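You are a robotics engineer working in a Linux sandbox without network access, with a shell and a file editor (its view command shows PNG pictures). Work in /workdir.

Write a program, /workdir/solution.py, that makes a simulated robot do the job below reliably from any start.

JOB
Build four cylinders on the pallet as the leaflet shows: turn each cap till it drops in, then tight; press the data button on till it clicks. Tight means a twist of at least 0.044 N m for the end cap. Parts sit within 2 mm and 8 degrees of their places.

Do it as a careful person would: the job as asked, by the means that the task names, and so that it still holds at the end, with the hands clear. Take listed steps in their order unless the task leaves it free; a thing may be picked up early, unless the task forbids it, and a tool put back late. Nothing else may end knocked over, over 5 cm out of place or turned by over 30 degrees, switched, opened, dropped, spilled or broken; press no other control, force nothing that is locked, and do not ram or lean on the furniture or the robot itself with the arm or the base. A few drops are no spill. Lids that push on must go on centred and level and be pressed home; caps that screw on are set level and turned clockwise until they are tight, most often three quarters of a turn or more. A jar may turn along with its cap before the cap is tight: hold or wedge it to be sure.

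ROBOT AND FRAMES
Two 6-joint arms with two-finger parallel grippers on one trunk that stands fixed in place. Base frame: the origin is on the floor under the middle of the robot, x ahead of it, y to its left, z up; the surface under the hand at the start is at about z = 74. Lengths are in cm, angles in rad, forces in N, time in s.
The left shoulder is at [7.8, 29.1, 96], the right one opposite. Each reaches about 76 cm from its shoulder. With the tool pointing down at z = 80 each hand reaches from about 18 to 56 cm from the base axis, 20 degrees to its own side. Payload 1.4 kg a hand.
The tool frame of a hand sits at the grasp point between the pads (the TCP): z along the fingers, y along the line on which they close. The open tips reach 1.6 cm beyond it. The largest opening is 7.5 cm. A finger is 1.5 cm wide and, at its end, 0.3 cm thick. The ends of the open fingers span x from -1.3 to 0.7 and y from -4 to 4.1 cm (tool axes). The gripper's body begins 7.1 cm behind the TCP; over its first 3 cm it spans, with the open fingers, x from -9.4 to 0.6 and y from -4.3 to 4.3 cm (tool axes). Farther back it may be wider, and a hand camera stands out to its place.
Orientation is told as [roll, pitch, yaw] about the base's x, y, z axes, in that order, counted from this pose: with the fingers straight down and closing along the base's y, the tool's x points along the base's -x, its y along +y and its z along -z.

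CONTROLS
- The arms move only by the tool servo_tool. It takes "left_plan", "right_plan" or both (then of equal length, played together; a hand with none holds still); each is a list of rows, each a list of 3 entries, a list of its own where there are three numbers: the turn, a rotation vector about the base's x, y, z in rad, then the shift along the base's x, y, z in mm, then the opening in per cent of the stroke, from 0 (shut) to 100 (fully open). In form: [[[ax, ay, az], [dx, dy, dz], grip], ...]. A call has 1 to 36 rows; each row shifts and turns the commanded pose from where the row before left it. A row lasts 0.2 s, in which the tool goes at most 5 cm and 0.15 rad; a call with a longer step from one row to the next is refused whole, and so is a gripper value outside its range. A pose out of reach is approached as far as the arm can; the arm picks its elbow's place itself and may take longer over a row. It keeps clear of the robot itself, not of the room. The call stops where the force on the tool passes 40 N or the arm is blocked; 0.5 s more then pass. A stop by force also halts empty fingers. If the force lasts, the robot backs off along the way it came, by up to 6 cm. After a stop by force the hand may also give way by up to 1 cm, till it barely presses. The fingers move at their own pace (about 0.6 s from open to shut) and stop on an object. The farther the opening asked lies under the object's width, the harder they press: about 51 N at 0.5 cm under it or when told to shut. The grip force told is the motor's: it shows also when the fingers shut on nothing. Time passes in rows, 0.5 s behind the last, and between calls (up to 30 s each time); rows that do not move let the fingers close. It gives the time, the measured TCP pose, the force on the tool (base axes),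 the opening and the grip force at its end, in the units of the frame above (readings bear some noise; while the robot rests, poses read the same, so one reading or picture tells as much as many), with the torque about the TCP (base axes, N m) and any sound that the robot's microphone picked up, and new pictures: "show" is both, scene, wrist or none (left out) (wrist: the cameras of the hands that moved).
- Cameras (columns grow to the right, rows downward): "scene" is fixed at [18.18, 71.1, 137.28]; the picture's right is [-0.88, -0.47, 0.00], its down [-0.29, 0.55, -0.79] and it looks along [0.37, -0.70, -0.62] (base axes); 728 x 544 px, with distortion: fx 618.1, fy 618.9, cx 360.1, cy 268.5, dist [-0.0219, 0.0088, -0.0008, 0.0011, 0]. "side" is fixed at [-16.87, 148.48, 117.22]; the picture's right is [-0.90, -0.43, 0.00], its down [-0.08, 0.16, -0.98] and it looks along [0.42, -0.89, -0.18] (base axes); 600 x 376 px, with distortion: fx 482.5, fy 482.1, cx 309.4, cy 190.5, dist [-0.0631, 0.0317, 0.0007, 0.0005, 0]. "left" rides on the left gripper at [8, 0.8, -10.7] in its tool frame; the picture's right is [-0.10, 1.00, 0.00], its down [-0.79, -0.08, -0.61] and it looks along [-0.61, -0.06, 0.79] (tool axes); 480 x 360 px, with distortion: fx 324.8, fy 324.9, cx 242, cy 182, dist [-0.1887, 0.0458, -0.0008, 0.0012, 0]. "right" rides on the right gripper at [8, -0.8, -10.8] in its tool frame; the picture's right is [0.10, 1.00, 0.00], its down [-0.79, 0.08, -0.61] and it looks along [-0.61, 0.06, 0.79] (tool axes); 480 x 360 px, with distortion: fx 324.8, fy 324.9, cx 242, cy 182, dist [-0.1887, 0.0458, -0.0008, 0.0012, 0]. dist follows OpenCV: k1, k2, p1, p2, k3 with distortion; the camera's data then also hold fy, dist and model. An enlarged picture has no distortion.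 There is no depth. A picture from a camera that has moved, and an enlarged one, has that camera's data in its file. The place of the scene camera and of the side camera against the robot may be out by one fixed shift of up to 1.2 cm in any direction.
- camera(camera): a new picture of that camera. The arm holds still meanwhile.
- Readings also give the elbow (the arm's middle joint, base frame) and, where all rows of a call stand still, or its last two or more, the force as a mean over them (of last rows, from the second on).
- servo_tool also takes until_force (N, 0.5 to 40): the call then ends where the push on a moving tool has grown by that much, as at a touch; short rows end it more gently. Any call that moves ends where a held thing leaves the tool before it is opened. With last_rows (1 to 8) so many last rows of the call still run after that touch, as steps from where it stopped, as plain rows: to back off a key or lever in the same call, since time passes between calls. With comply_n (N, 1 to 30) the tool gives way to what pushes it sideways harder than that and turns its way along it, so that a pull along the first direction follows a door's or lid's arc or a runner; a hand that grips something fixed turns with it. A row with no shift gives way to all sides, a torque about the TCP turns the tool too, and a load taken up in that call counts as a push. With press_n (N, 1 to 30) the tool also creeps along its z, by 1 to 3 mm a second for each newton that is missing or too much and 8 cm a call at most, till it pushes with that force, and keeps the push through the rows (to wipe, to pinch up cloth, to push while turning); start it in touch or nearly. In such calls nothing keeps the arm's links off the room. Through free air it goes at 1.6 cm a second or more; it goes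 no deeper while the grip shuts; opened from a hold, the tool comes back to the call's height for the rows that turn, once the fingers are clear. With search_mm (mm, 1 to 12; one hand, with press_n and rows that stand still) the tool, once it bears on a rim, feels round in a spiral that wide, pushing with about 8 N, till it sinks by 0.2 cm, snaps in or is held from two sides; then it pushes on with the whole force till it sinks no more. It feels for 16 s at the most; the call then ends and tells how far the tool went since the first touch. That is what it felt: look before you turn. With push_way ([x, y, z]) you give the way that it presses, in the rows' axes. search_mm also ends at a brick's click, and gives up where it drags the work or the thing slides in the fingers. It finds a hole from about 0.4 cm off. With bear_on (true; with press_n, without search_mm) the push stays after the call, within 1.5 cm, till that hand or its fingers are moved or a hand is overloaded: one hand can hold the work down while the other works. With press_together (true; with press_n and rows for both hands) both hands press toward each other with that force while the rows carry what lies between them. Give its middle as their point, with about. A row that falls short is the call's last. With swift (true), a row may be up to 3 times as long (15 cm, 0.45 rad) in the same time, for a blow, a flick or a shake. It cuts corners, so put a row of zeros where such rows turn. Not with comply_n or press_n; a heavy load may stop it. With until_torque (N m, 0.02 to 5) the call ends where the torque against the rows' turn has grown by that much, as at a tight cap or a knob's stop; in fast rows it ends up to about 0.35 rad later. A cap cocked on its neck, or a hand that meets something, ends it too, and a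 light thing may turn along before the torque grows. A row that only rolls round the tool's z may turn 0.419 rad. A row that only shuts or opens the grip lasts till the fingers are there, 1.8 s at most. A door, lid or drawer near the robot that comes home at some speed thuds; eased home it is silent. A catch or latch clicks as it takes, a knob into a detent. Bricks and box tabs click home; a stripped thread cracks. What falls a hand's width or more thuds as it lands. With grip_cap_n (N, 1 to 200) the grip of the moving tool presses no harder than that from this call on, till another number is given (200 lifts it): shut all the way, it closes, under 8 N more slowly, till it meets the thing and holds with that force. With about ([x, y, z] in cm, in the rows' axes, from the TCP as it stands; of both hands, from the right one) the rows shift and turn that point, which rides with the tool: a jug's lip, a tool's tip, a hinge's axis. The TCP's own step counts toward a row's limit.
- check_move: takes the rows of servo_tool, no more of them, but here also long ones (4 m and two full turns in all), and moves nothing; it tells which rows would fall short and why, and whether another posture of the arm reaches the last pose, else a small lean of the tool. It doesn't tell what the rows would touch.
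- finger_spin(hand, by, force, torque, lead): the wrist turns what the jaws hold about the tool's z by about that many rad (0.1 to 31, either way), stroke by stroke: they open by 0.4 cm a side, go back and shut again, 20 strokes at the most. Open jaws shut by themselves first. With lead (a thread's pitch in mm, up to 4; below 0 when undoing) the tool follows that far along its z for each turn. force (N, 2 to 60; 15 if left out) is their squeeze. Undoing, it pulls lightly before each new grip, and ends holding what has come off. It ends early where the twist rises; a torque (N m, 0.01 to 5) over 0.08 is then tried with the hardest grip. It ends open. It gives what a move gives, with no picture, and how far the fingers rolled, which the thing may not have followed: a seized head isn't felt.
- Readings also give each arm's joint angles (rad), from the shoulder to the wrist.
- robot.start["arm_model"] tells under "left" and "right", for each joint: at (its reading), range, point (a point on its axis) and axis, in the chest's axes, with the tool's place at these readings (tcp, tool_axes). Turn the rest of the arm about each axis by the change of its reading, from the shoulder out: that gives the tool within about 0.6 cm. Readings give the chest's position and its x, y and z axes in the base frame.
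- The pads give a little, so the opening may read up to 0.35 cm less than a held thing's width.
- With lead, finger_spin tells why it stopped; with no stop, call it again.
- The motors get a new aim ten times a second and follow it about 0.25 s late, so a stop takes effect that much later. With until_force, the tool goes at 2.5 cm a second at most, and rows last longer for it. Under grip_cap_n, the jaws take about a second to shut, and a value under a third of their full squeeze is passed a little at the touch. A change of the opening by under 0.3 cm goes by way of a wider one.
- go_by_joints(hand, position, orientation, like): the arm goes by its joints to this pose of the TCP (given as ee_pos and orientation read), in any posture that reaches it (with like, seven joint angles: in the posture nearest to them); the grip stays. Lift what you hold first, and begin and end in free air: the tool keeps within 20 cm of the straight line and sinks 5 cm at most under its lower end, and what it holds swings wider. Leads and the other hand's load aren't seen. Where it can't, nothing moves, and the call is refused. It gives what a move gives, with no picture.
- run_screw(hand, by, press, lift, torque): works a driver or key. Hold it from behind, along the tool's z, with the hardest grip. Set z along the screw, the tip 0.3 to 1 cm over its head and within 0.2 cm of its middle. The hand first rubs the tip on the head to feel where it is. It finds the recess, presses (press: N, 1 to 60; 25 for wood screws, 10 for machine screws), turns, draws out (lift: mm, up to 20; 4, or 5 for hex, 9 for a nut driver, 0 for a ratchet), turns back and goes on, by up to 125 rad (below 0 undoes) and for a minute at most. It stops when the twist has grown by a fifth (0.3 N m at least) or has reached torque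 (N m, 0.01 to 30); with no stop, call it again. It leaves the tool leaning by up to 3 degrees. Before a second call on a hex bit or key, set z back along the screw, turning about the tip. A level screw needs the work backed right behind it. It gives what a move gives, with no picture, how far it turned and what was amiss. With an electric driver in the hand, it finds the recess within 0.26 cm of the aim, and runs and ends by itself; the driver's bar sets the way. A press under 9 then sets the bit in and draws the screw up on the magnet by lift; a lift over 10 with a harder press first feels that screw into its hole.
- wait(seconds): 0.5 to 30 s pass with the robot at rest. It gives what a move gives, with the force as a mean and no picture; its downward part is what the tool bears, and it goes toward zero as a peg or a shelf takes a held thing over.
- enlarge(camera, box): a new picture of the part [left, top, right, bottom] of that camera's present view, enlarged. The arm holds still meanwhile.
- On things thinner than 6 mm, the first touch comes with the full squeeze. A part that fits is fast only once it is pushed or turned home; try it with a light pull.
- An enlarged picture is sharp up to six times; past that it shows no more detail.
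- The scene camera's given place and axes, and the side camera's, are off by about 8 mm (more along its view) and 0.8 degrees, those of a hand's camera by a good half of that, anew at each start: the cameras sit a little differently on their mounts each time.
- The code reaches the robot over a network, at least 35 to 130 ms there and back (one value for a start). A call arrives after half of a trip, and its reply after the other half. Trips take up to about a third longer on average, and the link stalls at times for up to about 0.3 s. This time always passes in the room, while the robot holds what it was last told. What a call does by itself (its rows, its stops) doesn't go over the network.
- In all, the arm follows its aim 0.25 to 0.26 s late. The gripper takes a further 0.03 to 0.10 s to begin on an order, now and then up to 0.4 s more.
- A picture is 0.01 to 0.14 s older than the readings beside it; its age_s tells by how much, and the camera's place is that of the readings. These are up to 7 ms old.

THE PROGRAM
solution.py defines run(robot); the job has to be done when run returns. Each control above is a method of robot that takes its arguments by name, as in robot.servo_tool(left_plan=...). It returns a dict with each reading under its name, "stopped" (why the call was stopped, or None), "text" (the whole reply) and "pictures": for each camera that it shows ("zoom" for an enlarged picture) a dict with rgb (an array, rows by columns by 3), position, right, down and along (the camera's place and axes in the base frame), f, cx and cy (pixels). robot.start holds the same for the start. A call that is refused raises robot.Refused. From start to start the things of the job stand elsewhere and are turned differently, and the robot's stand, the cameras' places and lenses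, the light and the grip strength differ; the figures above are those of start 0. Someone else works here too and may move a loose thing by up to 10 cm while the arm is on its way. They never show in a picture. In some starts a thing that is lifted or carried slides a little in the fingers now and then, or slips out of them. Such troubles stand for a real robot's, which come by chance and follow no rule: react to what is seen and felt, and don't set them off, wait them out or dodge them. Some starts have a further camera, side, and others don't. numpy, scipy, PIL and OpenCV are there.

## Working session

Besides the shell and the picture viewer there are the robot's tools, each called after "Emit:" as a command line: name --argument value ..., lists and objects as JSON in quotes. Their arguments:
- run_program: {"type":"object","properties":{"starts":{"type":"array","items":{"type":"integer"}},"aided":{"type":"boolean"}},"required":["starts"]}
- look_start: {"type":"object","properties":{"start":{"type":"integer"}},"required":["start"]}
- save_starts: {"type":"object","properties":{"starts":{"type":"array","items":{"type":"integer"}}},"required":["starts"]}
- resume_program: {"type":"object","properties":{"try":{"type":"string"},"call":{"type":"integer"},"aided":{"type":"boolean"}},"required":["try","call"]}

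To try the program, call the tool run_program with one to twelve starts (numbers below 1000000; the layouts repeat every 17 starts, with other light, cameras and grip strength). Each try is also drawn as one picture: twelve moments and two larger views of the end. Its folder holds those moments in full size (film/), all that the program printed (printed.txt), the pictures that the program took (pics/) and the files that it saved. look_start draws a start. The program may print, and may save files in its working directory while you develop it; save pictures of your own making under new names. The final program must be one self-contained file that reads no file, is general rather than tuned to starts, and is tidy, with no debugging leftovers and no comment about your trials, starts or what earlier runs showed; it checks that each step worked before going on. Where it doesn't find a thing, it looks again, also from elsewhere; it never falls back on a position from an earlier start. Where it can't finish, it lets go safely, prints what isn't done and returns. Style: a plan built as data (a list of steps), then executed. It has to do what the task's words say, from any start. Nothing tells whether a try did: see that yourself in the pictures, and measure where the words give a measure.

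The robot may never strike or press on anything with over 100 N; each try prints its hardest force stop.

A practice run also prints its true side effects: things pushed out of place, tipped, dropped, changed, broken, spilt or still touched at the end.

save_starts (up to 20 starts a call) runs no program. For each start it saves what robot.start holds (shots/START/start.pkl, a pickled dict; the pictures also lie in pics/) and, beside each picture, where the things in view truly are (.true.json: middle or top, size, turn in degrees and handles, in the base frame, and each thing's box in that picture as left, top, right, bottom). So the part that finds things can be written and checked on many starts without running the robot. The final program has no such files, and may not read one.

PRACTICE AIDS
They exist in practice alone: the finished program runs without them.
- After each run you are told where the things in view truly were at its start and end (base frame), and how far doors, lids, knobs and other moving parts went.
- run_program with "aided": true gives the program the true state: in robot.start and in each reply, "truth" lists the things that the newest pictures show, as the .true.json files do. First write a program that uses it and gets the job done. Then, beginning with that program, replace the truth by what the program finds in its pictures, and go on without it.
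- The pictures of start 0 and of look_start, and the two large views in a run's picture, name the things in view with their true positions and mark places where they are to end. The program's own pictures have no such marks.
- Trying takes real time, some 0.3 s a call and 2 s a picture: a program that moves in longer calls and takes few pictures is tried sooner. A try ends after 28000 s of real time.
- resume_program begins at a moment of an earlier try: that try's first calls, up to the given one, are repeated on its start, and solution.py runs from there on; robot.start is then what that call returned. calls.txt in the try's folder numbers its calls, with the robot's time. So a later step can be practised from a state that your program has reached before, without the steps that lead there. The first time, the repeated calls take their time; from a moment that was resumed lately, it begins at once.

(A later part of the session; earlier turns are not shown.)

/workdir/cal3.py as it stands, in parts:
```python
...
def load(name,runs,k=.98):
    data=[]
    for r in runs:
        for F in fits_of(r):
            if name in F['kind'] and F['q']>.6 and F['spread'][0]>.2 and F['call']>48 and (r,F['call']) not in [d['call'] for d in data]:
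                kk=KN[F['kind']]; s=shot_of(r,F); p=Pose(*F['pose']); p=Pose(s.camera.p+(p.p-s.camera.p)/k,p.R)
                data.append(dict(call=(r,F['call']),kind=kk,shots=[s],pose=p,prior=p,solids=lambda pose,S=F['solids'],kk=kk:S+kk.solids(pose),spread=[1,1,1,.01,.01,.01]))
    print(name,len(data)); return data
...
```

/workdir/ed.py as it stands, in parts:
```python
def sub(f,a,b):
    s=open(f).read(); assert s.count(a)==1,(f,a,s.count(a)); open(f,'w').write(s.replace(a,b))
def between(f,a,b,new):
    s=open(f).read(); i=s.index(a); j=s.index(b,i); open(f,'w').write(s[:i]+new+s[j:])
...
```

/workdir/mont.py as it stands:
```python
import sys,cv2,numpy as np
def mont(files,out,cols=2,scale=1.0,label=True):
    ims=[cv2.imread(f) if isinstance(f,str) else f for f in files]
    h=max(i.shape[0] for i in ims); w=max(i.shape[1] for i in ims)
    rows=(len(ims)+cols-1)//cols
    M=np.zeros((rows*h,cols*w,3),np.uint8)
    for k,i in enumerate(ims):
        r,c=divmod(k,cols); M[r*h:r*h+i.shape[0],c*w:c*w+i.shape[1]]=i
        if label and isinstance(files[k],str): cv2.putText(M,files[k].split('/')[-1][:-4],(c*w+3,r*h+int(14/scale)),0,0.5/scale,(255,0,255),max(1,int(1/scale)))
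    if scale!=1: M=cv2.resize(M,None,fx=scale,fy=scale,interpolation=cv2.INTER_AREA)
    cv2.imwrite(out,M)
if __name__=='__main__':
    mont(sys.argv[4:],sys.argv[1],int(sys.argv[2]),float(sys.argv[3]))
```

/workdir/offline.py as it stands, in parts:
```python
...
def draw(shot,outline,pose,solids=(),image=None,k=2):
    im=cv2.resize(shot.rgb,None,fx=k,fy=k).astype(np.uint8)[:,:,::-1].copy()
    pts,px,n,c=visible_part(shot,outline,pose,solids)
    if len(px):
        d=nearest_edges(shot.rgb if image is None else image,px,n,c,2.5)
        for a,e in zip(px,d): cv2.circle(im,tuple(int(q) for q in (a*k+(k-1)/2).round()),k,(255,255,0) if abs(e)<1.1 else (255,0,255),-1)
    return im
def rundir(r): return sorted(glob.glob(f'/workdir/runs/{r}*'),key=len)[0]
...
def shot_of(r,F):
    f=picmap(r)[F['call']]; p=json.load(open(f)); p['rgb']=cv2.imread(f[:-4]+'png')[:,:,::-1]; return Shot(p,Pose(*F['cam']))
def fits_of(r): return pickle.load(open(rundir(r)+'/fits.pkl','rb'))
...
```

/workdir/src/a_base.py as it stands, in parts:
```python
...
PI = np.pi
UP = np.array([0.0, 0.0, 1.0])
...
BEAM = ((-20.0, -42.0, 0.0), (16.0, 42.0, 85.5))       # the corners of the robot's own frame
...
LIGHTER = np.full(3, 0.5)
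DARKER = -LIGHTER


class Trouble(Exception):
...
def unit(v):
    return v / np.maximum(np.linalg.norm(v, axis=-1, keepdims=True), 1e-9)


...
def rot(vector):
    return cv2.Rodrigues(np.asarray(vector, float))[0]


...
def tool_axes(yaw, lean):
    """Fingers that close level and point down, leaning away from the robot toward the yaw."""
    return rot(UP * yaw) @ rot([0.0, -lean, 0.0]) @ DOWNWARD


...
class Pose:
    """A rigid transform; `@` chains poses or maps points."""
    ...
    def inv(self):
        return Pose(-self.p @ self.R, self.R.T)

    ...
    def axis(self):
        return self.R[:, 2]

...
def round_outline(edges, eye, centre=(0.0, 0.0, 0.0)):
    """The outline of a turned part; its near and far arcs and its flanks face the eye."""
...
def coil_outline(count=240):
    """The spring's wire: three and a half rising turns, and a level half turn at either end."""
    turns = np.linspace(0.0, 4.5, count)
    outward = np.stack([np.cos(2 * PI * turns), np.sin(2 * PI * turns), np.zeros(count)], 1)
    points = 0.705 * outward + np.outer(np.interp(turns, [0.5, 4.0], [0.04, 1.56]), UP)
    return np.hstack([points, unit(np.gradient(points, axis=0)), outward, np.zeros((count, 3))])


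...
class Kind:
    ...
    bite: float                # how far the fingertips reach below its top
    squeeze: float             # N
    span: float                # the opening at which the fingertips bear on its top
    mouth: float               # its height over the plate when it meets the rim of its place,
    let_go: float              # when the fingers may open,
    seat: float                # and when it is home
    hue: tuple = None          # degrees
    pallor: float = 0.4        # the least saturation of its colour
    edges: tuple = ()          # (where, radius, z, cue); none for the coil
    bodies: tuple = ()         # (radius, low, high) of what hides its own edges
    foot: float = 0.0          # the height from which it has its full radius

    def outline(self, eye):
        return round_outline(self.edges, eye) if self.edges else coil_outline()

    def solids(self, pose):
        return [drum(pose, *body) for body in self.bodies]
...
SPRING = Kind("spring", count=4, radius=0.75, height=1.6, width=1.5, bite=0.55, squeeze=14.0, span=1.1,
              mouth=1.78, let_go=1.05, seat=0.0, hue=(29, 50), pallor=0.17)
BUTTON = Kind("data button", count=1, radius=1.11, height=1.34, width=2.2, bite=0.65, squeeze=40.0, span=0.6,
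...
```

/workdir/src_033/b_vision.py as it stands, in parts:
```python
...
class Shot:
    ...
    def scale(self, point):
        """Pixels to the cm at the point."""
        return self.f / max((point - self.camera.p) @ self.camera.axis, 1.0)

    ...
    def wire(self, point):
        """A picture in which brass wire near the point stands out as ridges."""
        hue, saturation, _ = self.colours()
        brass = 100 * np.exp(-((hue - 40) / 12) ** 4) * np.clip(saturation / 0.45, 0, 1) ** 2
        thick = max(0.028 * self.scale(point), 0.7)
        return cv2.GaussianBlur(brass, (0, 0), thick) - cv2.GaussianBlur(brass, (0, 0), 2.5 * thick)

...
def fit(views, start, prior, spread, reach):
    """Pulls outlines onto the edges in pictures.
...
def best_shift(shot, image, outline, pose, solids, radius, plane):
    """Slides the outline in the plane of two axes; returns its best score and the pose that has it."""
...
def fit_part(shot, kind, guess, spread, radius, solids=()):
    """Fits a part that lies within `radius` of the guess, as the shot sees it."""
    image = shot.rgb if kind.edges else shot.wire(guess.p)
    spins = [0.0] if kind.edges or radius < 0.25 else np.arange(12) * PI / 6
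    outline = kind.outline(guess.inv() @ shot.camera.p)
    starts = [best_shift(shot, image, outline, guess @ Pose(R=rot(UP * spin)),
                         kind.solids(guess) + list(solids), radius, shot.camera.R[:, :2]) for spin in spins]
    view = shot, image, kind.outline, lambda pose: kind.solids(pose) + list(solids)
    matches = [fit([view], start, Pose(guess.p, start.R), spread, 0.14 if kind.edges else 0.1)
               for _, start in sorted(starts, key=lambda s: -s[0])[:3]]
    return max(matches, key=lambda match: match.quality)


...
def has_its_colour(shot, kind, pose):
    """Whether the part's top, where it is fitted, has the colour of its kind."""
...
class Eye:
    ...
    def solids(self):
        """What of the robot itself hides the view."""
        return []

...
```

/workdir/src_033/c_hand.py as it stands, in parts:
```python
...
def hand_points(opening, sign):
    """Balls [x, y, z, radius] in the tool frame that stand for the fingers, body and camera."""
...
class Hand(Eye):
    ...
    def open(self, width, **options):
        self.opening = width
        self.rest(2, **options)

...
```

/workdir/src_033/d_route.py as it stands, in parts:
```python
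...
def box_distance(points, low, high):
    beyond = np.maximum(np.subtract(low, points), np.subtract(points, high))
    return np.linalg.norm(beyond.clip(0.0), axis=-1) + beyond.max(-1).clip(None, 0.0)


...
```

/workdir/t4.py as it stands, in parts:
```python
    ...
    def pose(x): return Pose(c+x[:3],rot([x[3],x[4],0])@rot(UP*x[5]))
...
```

Emit:
run_program --starts '[0]'

```text
start 0: the program ran to its end; ended at 22 s after 124 calls; force stops 0; side effects: none; picture: runs/038_start0/film.png
truly, at the start (base frame, cm): workpiece pallet middle [55.2, 6.6, 76.4], turned 92.0 degrees; wide-bore barrel middle [32.5, 19.8, 75.2], turned -121.0 degrees; large piston middle [40.6, 29.1, 75.1], turned -40.0 degrees; coil spring middle [52.4, 28.5, 74.8], turned 38.0 degrees; narrow-bore barrel middle [59.0, 36.9, 75.2], turned -32.0 degrees; small piston middle [36.5, -8.8, 75.1], turned -24.0 degrees; coil spring middle [32.4, -12.5, 74.8], turned -18.0 degrees; wide-bore barrel middle [39.6, 13.9, 75.2], turned 171.0 degrees; large piston middle [46.3, 16.5, 75.1], turned 153.0 degrees; coil spring middle [38.1, 2.9, 74.8], turned 24.0 degrees; narrow-bore barrel middle [61.6, 20.9, 75.2], turned 63.0 degrees; small piston middle [27.7, 27.6, 75.1], turned 104.0 degrees; coil spring middle [54.2, -12.4, 74.8], turned -50.0 degrees; end cap middle [60.3, -19.8, 74.4], turned 6.0 degrees; end cap middle [50.4, -4.3, 74.4], turned 40.0 degrees; end cap middle [42.3, -11.1, 74.4], turned -89.0 degrees
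truly, at the end (base frame, cm): workpiece pallet middle [55.2, 6.6, 76.4], turned 92.0 degrees; wide-bore barrel middle [32.5, 19.8, 75.2], turned -121.0 degrees; large piston middle [40.6, 29.1, 75.1], turned -40.0 degrees; coil spring middle [52.4, 28.5, 74.8], turned 38.0 degrees; narrow-bore barrel middle [59.0, 36.9, 75.2], turned -32.0 degrees; small piston middle [36.5, -8.8, 75.1], turned -24.0 degrees; coil spring middle [32.4, -12.5, 74.8], turned -18.0 degrees; wide-bore barrel middle [39.6, 13.9, 75.2], turned 171.0 degrees; large piston middle [46.3, 16.5, 75.1], turned 153.0 degrees; coil spring middle [38.1, 2.9, 74.8], turned 24.0 degrees; narrow-bore barrel middle [61.6, 20.9, 75.2], turned 63.0 degrees; small piston middle [27.7, 27.6, 75.1], turned 104.0 degrees; coil spring middle [54.2, -12.4, 74.8], turned -50.0 degrees; end cap middle [60.3, -19.8, 74.4], turned 6.0 degrees; end cap middle [50.4, -4.3, 74.4], turned 40.0 degrees; end cap middle [42.3, -11.1, 74.4], turned -89.0 degrees
left hand would fall short: row 6, 7, 8, 9, 10, 11, 12, 13, 14, 15 (row 6: the arm would meet the robot's body; short by 0.9 cm and 0.0 rad; no clear posture reaches the last pose from here) ['stopped', 'text', 'left hand would fall short', 'pictures']
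120 28.786754740001925
```

```bash
cd /workdir; cat > an11.py <<'E'
import re,sys
exec(open('offline.py').read())
out=pickle.load(open(rundir(sys.argv[1])+'/probe.pkl','rb'))
rows=[]
for y,z,yaw,lean,t in out:
    m=re.search(r"\(row (\d+): ([^;]*); short by ([\d.]+) cm and ([\d.]+)",t)
    if not m: print(y,z,round(yaw,2),lean,'ok',t[:60]); continue
    x=29-(int(m[1])-1)+float(m[3])
    P=Pose([x,y,z],tool_axes(yaw,lean))
    balls=hand_points(4.0,1.0); pts=P@balls[:,:3]; d=box_distance(pts,*BEAM)-balls[:,3]
    print(y,z,f"yaw {yaw:5.2f} lean {lean:4.1f} x {x:5.1f} {m[2][-14:]:14s} rot {m[4]} gap {d.min():5.1f} at",balls[d.argmin(),:3].round(1))
E
python3 an11.py 038
```

```text
15 77 yaw -2.02 lean -0.2 x  24.9 e robot's body rot 0.0 gap   0.5 at [-8.8 -3.7 -7.7]
15 77 yaw -2.02 lean  0.0 x  24.5 e robot's body rot 0.0 gap   0.6 at [-8.8 -3.7 -7.7]
15 77 yaw -2.02 lean  0.2 x  23.8 e robot's body rot 0.0 gap   0.9 at [-8.8 -3.7 -7.7]
15 77 yaw -1.42 lean -0.2 x  20.7 e robot's body rot 0.0 gap   0.0 at [-0.2 -4.  -6.4]
15 77 yaw -1.42 lean  0.0 x  20.9 e robot's body rot 0.0 gap   0.0 at [-0.2 -4.  -6.4]
15 77 yaw -1.42 lean  0.2 x  21.1 e robot's body rot 0.0 gap   0.0 at [-0.2 -4.  -6.4]
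15 77 yaw -0.82 lean -0.2 x  19.4 e robot's body rot 0.0 gap   0.5 at [-0.2 -4.  -6.4]
15 77 yaw -0.82 lean  0.0 x  20.0 e robot's body rot 0.0 gap   0.3 at [-0.2 -4.  -6.4]
15 77 yaw -0.82 lean  0.2 x  23.9 e robot's body rot 0.0 gap  -0.4 at [  8.7   0.9 -11.6]
15 77 yaw -0.22 lean -0.2 x  17.1 e robot's body rot 0.0 gap  -0.2 at [ 0.4 -2.2  1.4]
15 77 yaw -0.22 lean  0.0 x  17.9 e robot's body rot 0.0 gap   0.3 at [-0.2 -4.  -6.4]
15 77 yaw -0.22 lean  0.2 x  27.2 e robot's body rot 0.0 gap  -0.6 at [  8.7   0.9 -11.6]
15 77 yaw  0.38 lean -0.2 x  17.7 e robot's body rot 0.0 gap   0.1 at [0.4 2.2 1.4]
15 77 yaw  0.38 lean  0.0 x  18.4 e robot's body rot 0.0 gap   0.2 at [-0.2  4.  -6.4]
15 77 yaw  0.38 lean  0.2 x  26.8 e robot's body rot 0.0 gap  -0.8 at [  8.7   0.9 -11.6]
15 82 yaw -2.02 lean -0.2 x  24.8 e robot's body rot 0.0 gap   1.6 at [-8.9 -2.6 -5.4]
15 82 yaw -2.02 lean  0.0 x  22.2 e robot's body rot 0.0 gap   0.7 at [-6.8 -2.4 -4.2]
15 82 yaw -2.02 lean  0.2 x  21.0 e robot's body rot 0.0 gap   0.8 at [-4.7 -2.4 -3. ]
15 82 yaw -1.42 lean -0.2 x  20.0 e robot's body rot 0.0 gap   0.3 at [-0.  -3.4 -4.3]
15 82 yaw -1.42 lean  0.0 x  20.2 e robot's body rot 0.0 gap   0.5 at [-0.  -3.4 -4.3]
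15 82 yaw -1.42 lean  0.2 x  20.4 e robot's body rot 0.0 gap   0.5 at [-0.  -3.4 -4.3]
15 82 yaw -0.82 lean -0.2 x  18.9 e robot's body rot 0.0 gap   0.4 at [ 0.1 -3.1 -3.2]
15 82 yaw -0.82 lean  0.0 x  19.5 e robot's body rot 0.0 gap   0.6 at [-0.  -3.4 -4.3]
15 82 yaw -0.82 lean  0.2 x  20.1 e robot's body rot 0.0 gap   0.6 at [-0.  -3.4 -4.3]
15 82 yaw -0.22 lean -0.2 x  17.7 e robot's body rot 0.0 gap   0.4 at [ 0.4 -2.2  1.4]
15 82 yaw -0.22 lean  0.0 x  17.8 e robot's body rot 0.0 gap   0.5 at [ 0.1 -3.1 -3.2]
15 82 yaw -0.22 lean  0.2 x  18.5 e robot's body rot 0.0 gap   0.5 at [-0.  -3.4 -4.3]
15 82 yaw  0.38 lean -0.2 x  18.1 e robot's body rot 0.0 gap   0.5 at [0.4 2.2 1.4]
15 82 yaw  0.38 lean  0.0 x  18.1 e robot's body rot 0.0 gap   0.3 at [ 0.1  3.1 -3.2]
15 82 yaw  0.38 lean  0.2 x  18.9 e robot's body rot 0.0 gap   0.4 at [-0.   3.4 -4.3]
15 87 yaw -2.02 lean -0.2 x  18.8 e robot's body rot 0.0 gap   0.4 at [-1.1 -2.2  0.8]
15 87 yaw -2.02 lean  0.0 x  18.8 e robot's body rot 0.0 gap   0.5 at [-0.6 -2.2  1.4]
15 87 yaw -2.02 lean  0.2 x  18.9 e robot's body rot 0.0 gap   0.5 at [-0.6 -2.2  1.4]
15 87 yaw -1.42 lean -0.2 x  18.7 e robot's body rot 0.0 gap   0.3 at [ 0.4 -2.2  1.4]
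15 87 yaw -1.42 lean  0.0 x  18.6 e robot's body rot 0.0 gap   0.3 at [ 0.4 -2.2  1.4]
15 87 yaw -1.42 lean  0.2 x  18.6 e robot's body rot 0.0 gap   0.3 at [ 0.4 -2.2  1.4]
15 87 yaw -0.82 lean -0.2 x  18.7 e robot's body rot 0.0 gap   0.5 at [ 0.4 -2.2  1.4]
15 87 yaw -0.82 lean  0.0 x  18.5 e robot's body rot 0.0 gap   0.5 at [ 0.4 -2.2  1.4]
15 87 yaw -0.82 lean  0.2 x  18.3 e robot's body rot 0.0 gap   0.5 at [ 0.4 -2.2  1.4]
15 87 yaw -0.22 lean -0.2 x  17.7 e robot's body rot 0.0 gap   0.4 at [ 0.4 -2.2  1.4]
15 87 yaw -0.22 lean  0.0 x  17.5 e robot's body rot 0.0 gap   0.4 at [ 0.4 -2.2  1.4]
15 87 yaw -0.22 lean  0.2 x  17.2 e robot's body rot 0.0 gap   0.4 at [ 0.4 -2.2  1.4]
15 87 yaw  0.38 lean -0.2 x  18.1 e robot's body rot 0.0 gap   0.5 at [0.4 2.2 1.4]
15 87 yaw  0.38 lean  0.0 x  17.8 e robot's body rot 0.0 gap   0.4 at [0.4 2.2 1.4]
15 87 yaw  0.38 lean  0.2 x  17.5 e robot's body rot 0.0 gap   0.4 at [0.4 2.2 1.4]
15 92 -2.02 -0.2 ok every row is in reach
15 92 -2.02 0.0 ok every row is in reach
15 92 -2.02 0.2 ok every row is in reach
15 92 -1.42 -0.2 ok every row is in reach
15 92 -1.42 0.0 ok every row is in reach
15 92 -1.42 0.2 ok every row is in reach
15 92 -0.82 -0.2 ok every row is in reach
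15 92 -0.82 0.0 ok every row is in reach
15 92 -0.82 0.2 ok every row is in reach
15 92 -0.22 -0.2 ok every row is in reach
15 92 -0.22 0.0 ok every row is in reach
15 92 -0.22 0.2 ok every row is in reach
15 92 0.38 -0.2 ok every row is in reach
15 92 0.38 0.0 ok every row is in reach
15 92 0.38 0.2 ok every row is in reach
0 77 yaw -2.33 lean -0.2 x  26.8 e robot's body rot 0.0 gap   0.4 at [-8.8 -3.7 -7.7]
0 77 yaw -2.33 lean  0.0 x  25.9 e robot's body rot 0.0 gap   0.4 at [-8.8 -3.7 -7.7]
0 77 yaw -2.33 lean  0.2 x  25.0 e robot's body rot 0.0 gap   0.9 at [-8.8 -3.7 -7.7]
0 77 yaw -1.73 lean -0.2 x  22.6 e robot's body rot 0.0 gap   0.6 at [-8.8 -3.7 -7.7]
0 77 yaw -1.73 lean  0.0 x  22.4 e robot's body rot 0.0 gap   0.6 at [-8.8 -3.7 -7.7]
0 77 yaw -1.73 lean  0.2 x  22.0 e robot's body rot 0.0 gap   0.7 at [-8.8 -3.7 -7.7]
0 77 yaw -1.13 lean -0.2 x  20.2 e robot's body rot 0.0 gap   0.2 at [-0.2 -4.  -6.4]
0 77 yaw -1.13 lean  0.0 x  20.8 e robot's body rot 0.0 gap   0.3 at [-0.2 -4.  -6.4]
0 77 yaw -1.13 lean  0.2 x  21.3 e robot's body rot 0.0 gap  -0.1 at [  8.7   0.9 -11.6]
0 77 yaw -0.53 lean -0.2 x  18.1 e robot's body rot 0.0 gap   0.2 at [ 0.4 -2.2  1.4]
0 77 yaw -0.53 lean  0.0 x  19.1 e robot's body rot 0.0 gap   0.3 at [-0.2 -4.  -6.4]
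0 77 yaw -0.53 lean  0.2 x  25.9 e robot's body rot 0.0 gap  -0.5 at [  8.7   0.9 -11.6]
0 77 yaw  0.07 lean -0.2 x  16.6 e robot's body rot 0.0 gap  -0.4 at [0.4 2.2 1.4]
0 77 yaw  0.07 lean  0.0 x  17.2 e robot's body rot 0.0 gap   0.2 at [-0.2  4.  -6.4]
0 77 yaw  0.07 lean  0.2 x  27.3 e robot's body rot 0.0 gap  -0.8 at [  8.7   0.9 -11.6]
0 82 yaw -2.33 lean -0.2 x  26.6 e robot's body rot 0.0 gap   1.4 at [-8.9 -2.6 -5.4]
0 82 yaw -2.33 lean  0.0 x  23.0 e robot's body rot 0.0 gap   0.4 at [-6.8 -2.4 -4.2]
0 82 yaw -2.33 lean  0.2 x  21.5 e robot's body rot 0.0 gap   0.7 at [-4.7 -2.4 -3. ]
0 82 yaw -1.73 lean -0.2 x  22.5 e robot's body rot 0.0 gap   1.8 at [-8.9 -2.6 -5.4]
0 82 yaw -1.73 lean  0.0 x  21.0 e robot's body rot 0.0 gap   1.1 at [-6.8 -2.4 -4.2]
0 82 yaw -1.73 lean  0.2 x  20.3 e robot's body rot 0.0 gap   0.6 at [-0.  -3.4 -4.3]
0 82 yaw -1.13 lean -0.2 x  19.7 e robot's body rot 0.0 gap   0.5 at [-0.  -3.4 -4.3]
0 82 yaw -1.13 lean  0.0 x  20.1 e robot's body rot 0.0 gap   0.6 at [-0.  -3.4 -4.3]
0 82 yaw -1.13 lean  0.2 x  20.5 e robot's body rot 0.0 gap   0.6 at [-0.  -3.4 -4.3]
0 82 yaw -0.53 lean -0.2 x  18.4 e robot's body rot 0.0 gap   0.5 at [ 0.4 -2.2  1.4]
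0 82 yaw -0.53 lean  0.0 x  18.8 e robot's body rot 0.0 gap   0.6 at [ 0.1 -3.1 -3.2]
0 82 yaw -0.53 lean  0.2 x  19.5 e robot's body rot 0.0 gap   0.6 at [-0.  -3.4 -4.3]
0 82 yaw  0.07 lean -0.2 x  17.4 e robot's body rot 0.0 gap   0.4 at [0.4 2.2 1.4]
0 82 yaw  0.07 lean  0.0 x  17.2 e robot's body rot 0.0 gap   0.3 at [ 0.1  3.1 -3.2]
0 82 yaw  0.07 lean  0.2 x  17.8 e robot's body rot 0.0 gap   0.3 at [ 0.1  3.1 -3.2]
0 87 yaw -2.33 lean -0.2 x  18.5 e robot's body rot 0.0 gap   0.4 at [-1.1 -2.2  0.8]
0 87 yaw -2.33 lean  0.0 x  18.5 e robot's body rot 0.0 gap   0.4 at [-0.6 -2.2  1.4]
0 87 yaw -2.33 lean  0.2 x  18.7 e robot's body rot 0.0 gap   0.5 at [-0.6 -2.2  1.4]
0 87 yaw -1.73 lean -0.2 x  18.6 e robot's body rot 0.0 gap   0.3 at [-0.6 -2.2  1.4]
0 87 yaw -1.73 lean  0.0 x  18.6 e robot's body rot 0.0 gap   0.2 at [-0.6 -2.2  1.4]
0 87 yaw -1.73 lean  0.2 x  18.6 e robot's body rot 0.0 gap   0.2 at [-0.6 -2.2  1.4]
0 87 yaw -1.13 lean -0.2 x  18.8 e robot's body rot 0.0 gap   0.4 at [ 0.4 -2.2  1.4]
0 87 yaw -1.13 lean  0.0 x  18.7 e robot's body rot 0.0 gap   0.4 at [ 0.4 -2.2  1.4]
0 87 yaw -1.13 lean  0.2 x  18.6 e robot's body rot 0.0 gap   0.4 at [ 0.4 -2.2  1.4]
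0 87 yaw -0.53 lean -0.2 x  18.4 e robot's body rot 0.0 gap   0.5 at [ 0.4 -2.2  1.4]
0 87 yaw -0.53 lean  0.0 x  18.1 e robot's body rot 0.0 gap   0.5 at [ 0.4 -2.2  1.4]
0 87 yaw -0.53 lean  0.2 x  17.8 e robot's body rot 0.0 gap   0.4 at [ 0.4 -2.2  1.4]
0 87 yaw  0.07 lean -0.2 x  17.4 e robot's body rot 0.0 gap   0.4 at [0.4 2.2 1.4]
0 87 yaw  0.07 lean  0.0 x  17.0 e robot's body rot 0.0 gap   0.3 at [0.4 2.2 1.4]
0 87 yaw  0.07 lean  0.2 x  16.8 e robot's body rot 0.0 gap   0.4 at [0.4 2.2 1.4]
0 92 -2.33 -0.2 ok every row is in reach
0 92 -2.33 0.0 ok every row is in reach
0 92 -2.33 0.2 ok every row is in reach
0 92 -1.73 -0.2 ok every row is in reach
0 92 -1.73 0.0 ok every row is in reach
0 92 -1.73 0.2 ok every row is in reach
0 92 yaw -1.13 lean -0.2 x  29.3  the shoulder) rot 0.017 gap  12.0 at [ 0.4 -2.2  1.4]
0 92 -1.13 0.0 ok every row is in reach
0 92 -1.13 0.2 ok every row is in reach
0 92 yaw -0.53 lean -0.2 x  29.3  the shoulder) rot 0.017 gap  12.5 at [ 0.4 -2.2  1.4]
0 92 -0.53 0.0 ok every row is in reach
0 92 -0.53 0.2 ok every row is in reach
0 92 0.07 -0.2 ok every row is in reach
0 92 0.07 0.0 ok every row is in reach
0 92 0.07 0.2 ok every row is in reach
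```

```bash
cd /workdir; cp -r src src_035; cat ed.py; python3 - <<'E'
exec(open('ed.py').read())
# --- spring seen from above
sub(A,'''DARKER = -LIGHTER
''','''DARKER = -LIGHTER
BRASSIER = np.array([0.7, 0.0, -0.7])
''')
sub(A,'''# (where, radius, z, cue); none for the coil''','''# (where, radius, z, cue)''')
sub(A,'''        return round_outline(self.edges, eye) if self.edges else coil_outline()
''','''        return round_outline(self.edges, eye)
''')
sub(A,'''mouth=1.78, let_go=1.05, seat=0.0, hue=(29, 50), pallor=0.17)''','''mouth=1.78, let_go=1.05, seat=0.0, hue=(29, 50), pallor=0.17, edges=(
                  ("far", 0.75, 1.52, -BRASSIER), ("near", 0.75, 0.08, -BRASSIER),
                  ("near", 0.66, 1.52, BRASSIER), ("far", 0.66, 0.08, BRASSIER)))''')
between(B,'''    image = shot.rgb if kind.edges else shot.wire(guess.p)''','''    return max(matches, key=lambda match: match.quality)''','''    coil = kind is SPRING and unit(shot.camera.p - guess.p) @ guess.axis < 0.92    # from above it is a tube
    image, outline_for = (shot.wire(guess.p), lambda eye: coil_outline()) if coil else (shot.rgb, kind.outline)
    outline = outline_for(guess.inv() @ shot.camera.p)
    starts = [best_shift(shot, image, outline, guess @ Pose(R=rot(UP * spin)),
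                         kind.solids(guess) + list(solids), radius, shot.camera.R[:, :2])
              for spin in np.arange(12 if coil else 1) * PI / 6]
    view = shot, image, outline_for, lambda pose: kind.solids(pose) + list(solids)
    matches = [fit([view], start, Pose(guess.p, start.R), spread, 0.1 if coil else 0.14)
               for _, start in sorted(starts, key=lambda s: -s[0])[:3]]
''')
E
grep -n "def fit_part" -A14 src/b_vision.py
```

```text
def sub(f,a,b):
    s=open(f).read(); assert s.count(a)==1,(f,a,s.count(a)); open(f,'w').write(s.replace(a,b))
def between(f,a,b,new):
    s=open(f).read(); i=s.index(a); j=s.index(b,i); open(f,'w').write(s[:i]+new+s[j:])
A,B,C,D,J=['/workdir/src/'+x for x in ('a_base.py','b_vision.py','c_hand.py','d_route.py','e_job.py')]
177:def fit_part(shot, kind, guess, spread, radius, solids=()):
178-    """Fits a part that lies within `radius` of the guess, as the shot sees it."""
179-    coil = kind is SPRING and unit(shot.camera.p - guess.p) @ guess.axis < 0.92    # from above it is a tube
180-    image, outline_for = (shot.wire(guess.p), lambda eye: coil_outline()) if coil else (shot.rgb, kind.outline)
181-    outline = outline_for(guess.inv() @ shot.camera.p)
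182-    starts = [best_shift(shot, image, outline, guess @ Pose(R=rot(UP * spin)),
183-                         kind.solids(guess) + list(solids), radius, shot.camera.R[:, :2])
184-              for spin in np.arange(12 if coil else 1) * PI / 6]
185-    view = shot, image, outline_for, lambda pose: kind.solids(pose) + list(solids)
186-    matches = [fit([view], start, Pose(guess.p, start.R), spread, 0.1 if coil else 0.14)
187-               for _, start in sorted(starts, key=lambda s: -s[0])[:3]]
188-    return max(matches, key=lambda match: match.quality)
189-
190-
191-def fit_pallet(shots, filled, guess, spread, reach, solids=()):
```

```bash
cd /workdir; cat > an12.py <<'E'
exec(open('offline.py').read())
from mont import mont
ims=[]
def tube(s,guess,spread,radius,solids):
    _,st=best_shift(s,s.rgb,SPRING.outline(guess.inv()@s.camera.p),guess,solids,radius,s.camera.R[:,:2])
    return fit([(s,s.rgb,SPRING.outline,lambda p:solids)],st,Pose(guess.p,st.R),spread,0.14)
for r in ('033_start10','033_start1','033_start7','033_start5','033_start13'):
    done=set()
    for F in fits_of(r):
        if F['kind']!='spring' or F['call'] in done: continue
        cam=Pose(*F['cam']); G=Pose(*F['guess']); ang=np.degrees(np.arccos(unit(cam.p-G.p)@G.axis))
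        if ang>33 or G.p[2]>77.5: continue
        done.add(F['call']); s=shot_of(r,F); m=tube(s,G,F['spread'],F['radius'],F['solids'])
        print(r,F['call'],f"ang {ang:.0f} scale {s.scale(G.p):.0f} coil q {F['q']:.2f}",F['pose'][0].round(2),f"tube q {m.quality:.2f}",(m.pose.p-F['pose'][0]).round(2),np.degrees(m.pose.axis[:2]).round(1),has_its_colour(s,SPRING,m.pose))
        if r=='033_start10' and len(ims)<8 and F['call']>555: ims.append(draw(s,SPRING.outline(m.pose.inv()@s.camera.p),m.pose,F['solids']))
mont(ims,'m.png',4,0.36)
E
python3 an12.py
```

```text
033_start10 20 ang 27 scale 50 coil q 0.34 [34.06 21.88 74.03] tube q 1.00 [-0.19  0.08 -0.14] [ 0.  -0.2] True
033_start10 64 ang 33 scale 45 coil q 0.13 [ 40.53 -26.79  73.75] tube q 0.04 [-0.17 -0.07 -0.27] [-0.3  0.2] True
033_start10 560 ang 16 scale 47 coil q 0.59 [22.16 -2.39 74.84] tube q 0.86 [-0.    0.    0.05] [ 0.3 -0.3] True
033_start10 562 ang 16 scale 90 coil q 0.57 [22.13 -2.33 75.02] tube q 0.79 [ 0.04 -0.05 -0.15] [ 0.2 -1. ] True
033_start10 563 ang 16 scale 47 coil q 0.48 [22.15 -2.36 74.92] tube q 0.88 [ 0.02 -0.02 -0.06] [ 0.3 -0.4] True
033_start10 565 ang 16 scale 90 coil q 0.41 [22.31 -2.54 74.06] tube q 0.75 [-0.16  0.17  0.87] [ 0.2 -0.8] True
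033_start10 585 ang 21 scale 46 coil q 0.46 [22.42 -3.08 73.77] tube q 0.58 [-0.04  0.22  0.23] [0.4 0.2] True
033_start10 587 ang 21 scale 92 coil q 0.51 [22.46 -3.12 73.84] tube q 0.53 [-0.06  0.23  0.3 ] [0.3 0.6] True
033_start10 588 ang 21 scale 46 coil q 0.48 [22.45 -3.11 73.76] tube q 0.53 [-0.07  0.23  0.28] [1.  0.4] True
033_start10 590 ang 21 scale 92 coil q 0.50 [22.47 -3.1  73.84] tube q 0.56 [-0.06  0.24  0.35] [0.5 0.8] True
033_start1 25 ang 25 scale 49 coil q 0.76 [24.76  9.77 74.65] tube q 0.65 [ 0.05 -0.11 -0.22] [-0.1 -1.4] True
033_start1 621 ang 32 scale 46 coil q 0.81 [23.25 -6.09 74.1 ] tube q 0.71 [ 0.02 -0.05 -0.11] [ 0.4 -1.3] True
033_start1 714 ang 32 scale 46 coil q 0.82 [ 41.53 -16.87  74.19] tube q 0.62 [-0.06 -0.15  0.24] [1.  0.6] True
033_start7 678 ang 33 scale 47 coil q 0.81 [35.8  -3.57 74.4 ] tube q 0.60 [ 0.05 -0.06 -0.21] [ 1.8 -1.1] True
033_start5 28 ang 28 scale 50 coil q 0.21 [35.94 23.88 73.7 ] tube q 0.21 [-0.3   0.11  0.12] [0.  0.2] False
033_start5 29 ang 31 scale 47 coil q 0.09 [37.85 23.59 74.11] tube q 0.02 [ 0.27  0.49 -0.18] [0.1 0.2] False
033_start5 471 ang 27 scale 94 coil q 0.74 [ 30.22 -34.36  74.12] tube q 0.75 [-0.    0.01 -0.02] [1.3 2.4] True
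033_start5 574 ang 26 scale 94 coil q 0.78 [ 38.92 -42.16  74.01] tube q 0.58 [-0.01 -0.01  0.02] [1.  1.8] True
033_start5 589 ang 32 scale 47 coil q 0.75 [ 34.95 -27.98  74.02] tube q 0.67 [-0.12 -0.    0.21] [ 0.4 -0.6] True
033_start13 27 ang 31 scale 46 coil q 0.83 [31.06  9.72 74.56] tube q 0.65 [-0.07  0.07  0.16] [ 0.4 -0.4] True
033_start13 543 ang 32 scale 47 coil q 0.84 [31.11  9.82 74.1 ] tube q 0.67 [ 0.05 -0.04 -0.09] [ 1.9 -1.4] True
```

View /workdir/m.png

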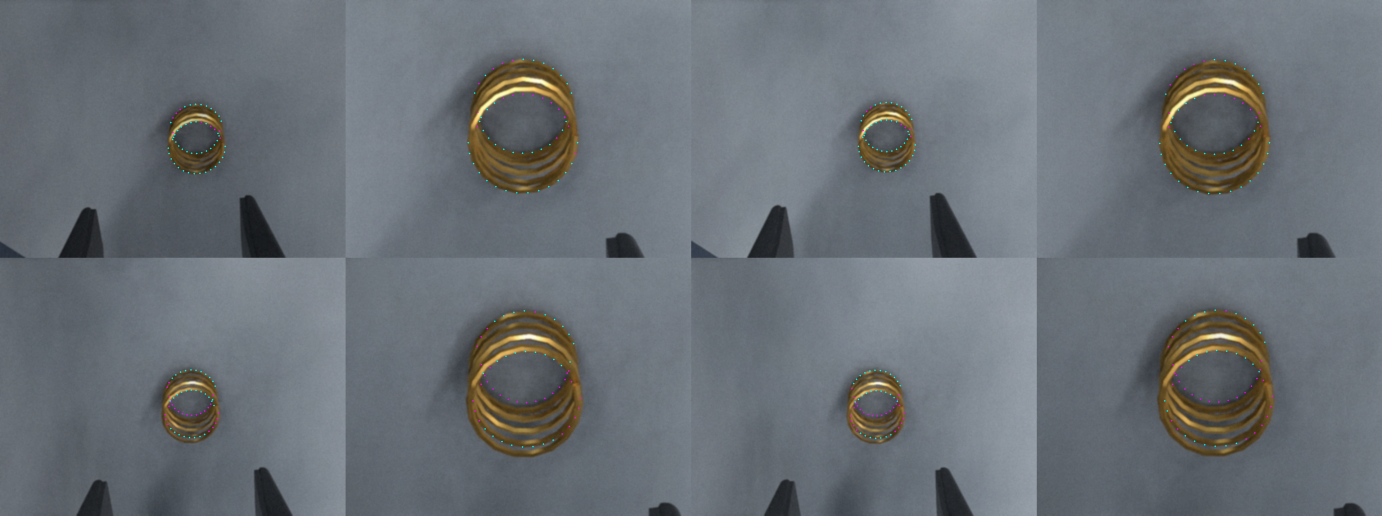

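```bash
cd /workdir; grep -n "level l" runs/033_start10/log.txt | tail -8 | cut -c1-170; sed -n '/^\[571 /,/^\[585 /p' runs/033_start10/log.txt | grep -v "fit.*q 0.[0-5]" | cut -c1-200 | head -30; python3 - <<'E'
exec(open('/workdir/offline.py').read())
from mont import mont
r='033_start10'; ims=[]
for c in (20,585):
    F=[f for f in fits_of(r) if f['call']==c][-1]; s=shot_of(r,F)
    ims+=[s.rgb.astype(np.uint8)[:,:,::-1].copy()]
mont(ims,'/workdir/m.png',2,1)
E
```

```text
956:[477 462s]   level l q [0.724,0.649,0.0,1.574,0.85,1.539,-0.033] skew [-1.83,-1.12,0.25] sag 0.2 P
964:[480 465s]   level l q [0.723,0.637,0.0,1.578,0.85,1.539,-0.033] skew [-1.75,-1.17,0.24] sag 0.14 P
972:[483 467s]   level l q [0.721,0.641,0.0,1.571,0.857,1.534,-0.037] skew [-1.82,-1.17,0.25] sag 0.14 P
980:[486 470s]   level l q [0.721,0.641,0.0,1.574,0.855,1.536,-0.037] skew [-2.01,-1.28,0.27] sag 0.15 P
988:[489 472s]   level l q [0.721,0.642,0.0,1.567,0.859,1.536,-0.037] skew [-1.79,-1.12,0.25] sag 0.14 P
996:[492 474s]   level l q [0.721,0.661,0.0,1.587,0.822,1.536,-0.037] skew [-1.85,-1.38,0.26] sag 0.13 P
1005:[496 478s]   level l q [0.717,0.628,0.0,1.541,0.915,1.534,-0.037] skew [-1.9,-1.21,0.26] sag 0.13 P
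1203:[574 575s]   level l q [0.431,-0.208,0.0,1.922,1.143,1.539,-0.012] skew [-1.15,-1.62,0.03] sag 0.72 P
[571 573s]     l 14 d [6.78,19.92,13.01] w [-0.31,-0.4,0.42] -> [20.11,1.12,86.5] F [3.8,-5.7,-1.3] T [0.08,0.0,0.03] g 7.46 0.1  left hand out of reach, approached as far as the arm can: row 1 (row 1
[572 575s]     l 8 d [7.51,18.45,13.37] w [-0.32,-0.41,0.41] -> [27.76,19.48,99.97] F [0.5,-2.0,0.3] T [0.09,0.01,0.01] g 7.46 0.0  stops so far: 1
[574 575s]   fit 574 pallet [38.57,-0.77,77.25] moved [0.75,-0.82,-0.9] yaw 7.97 tilt [0.0,-0.9] q 0.93 383
[574 575s]   fit 574 pallet [38.57,-0.78,77.24] moved [0.0,-0.0,-0.01] yaw 7.96 tilt [0.0,-0.9] q 0.93 383
[574 575s]   fit 574 pallet [38.57,-0.78,77.24] moved [0.0,-0.0,-0.0] yaw 7.96 tilt [0.0,-0.9] q 0.93 383
[574 575s]   level l q [0.431,-0.208,0.0,1.922,1.143,1.539,-0.012] skew [-1.15,-1.62,0.03] sag 0.72 P
[580 575s]   fit 580 spring [21.86,-2.27,74.54] moved [0.05,0.44,0.54] tilt [-0.3,-0.2] q 0.86 240
[583 583s]     l 17 d [-5.7,-22.55,-19.09] w [0.29,0.29,-0.67] -> [19.48,6.32,87.6] F [-2.6,6.0,-0.4] T [-0.06,-0.04,-0.1] g 3.86 0.0  left hand out of reach, approached as far as the arm can: row 10 
[584 585s]     l 4 d [2.59,-9.32,-6.68] w [0.04,0.02,-0.08] -> [22.46,-3.18,80.92] F [-3.9,6.1,0.1] T [-0.01,-0.08,0.07] g 3.25 0.1  stops so far: 1
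```

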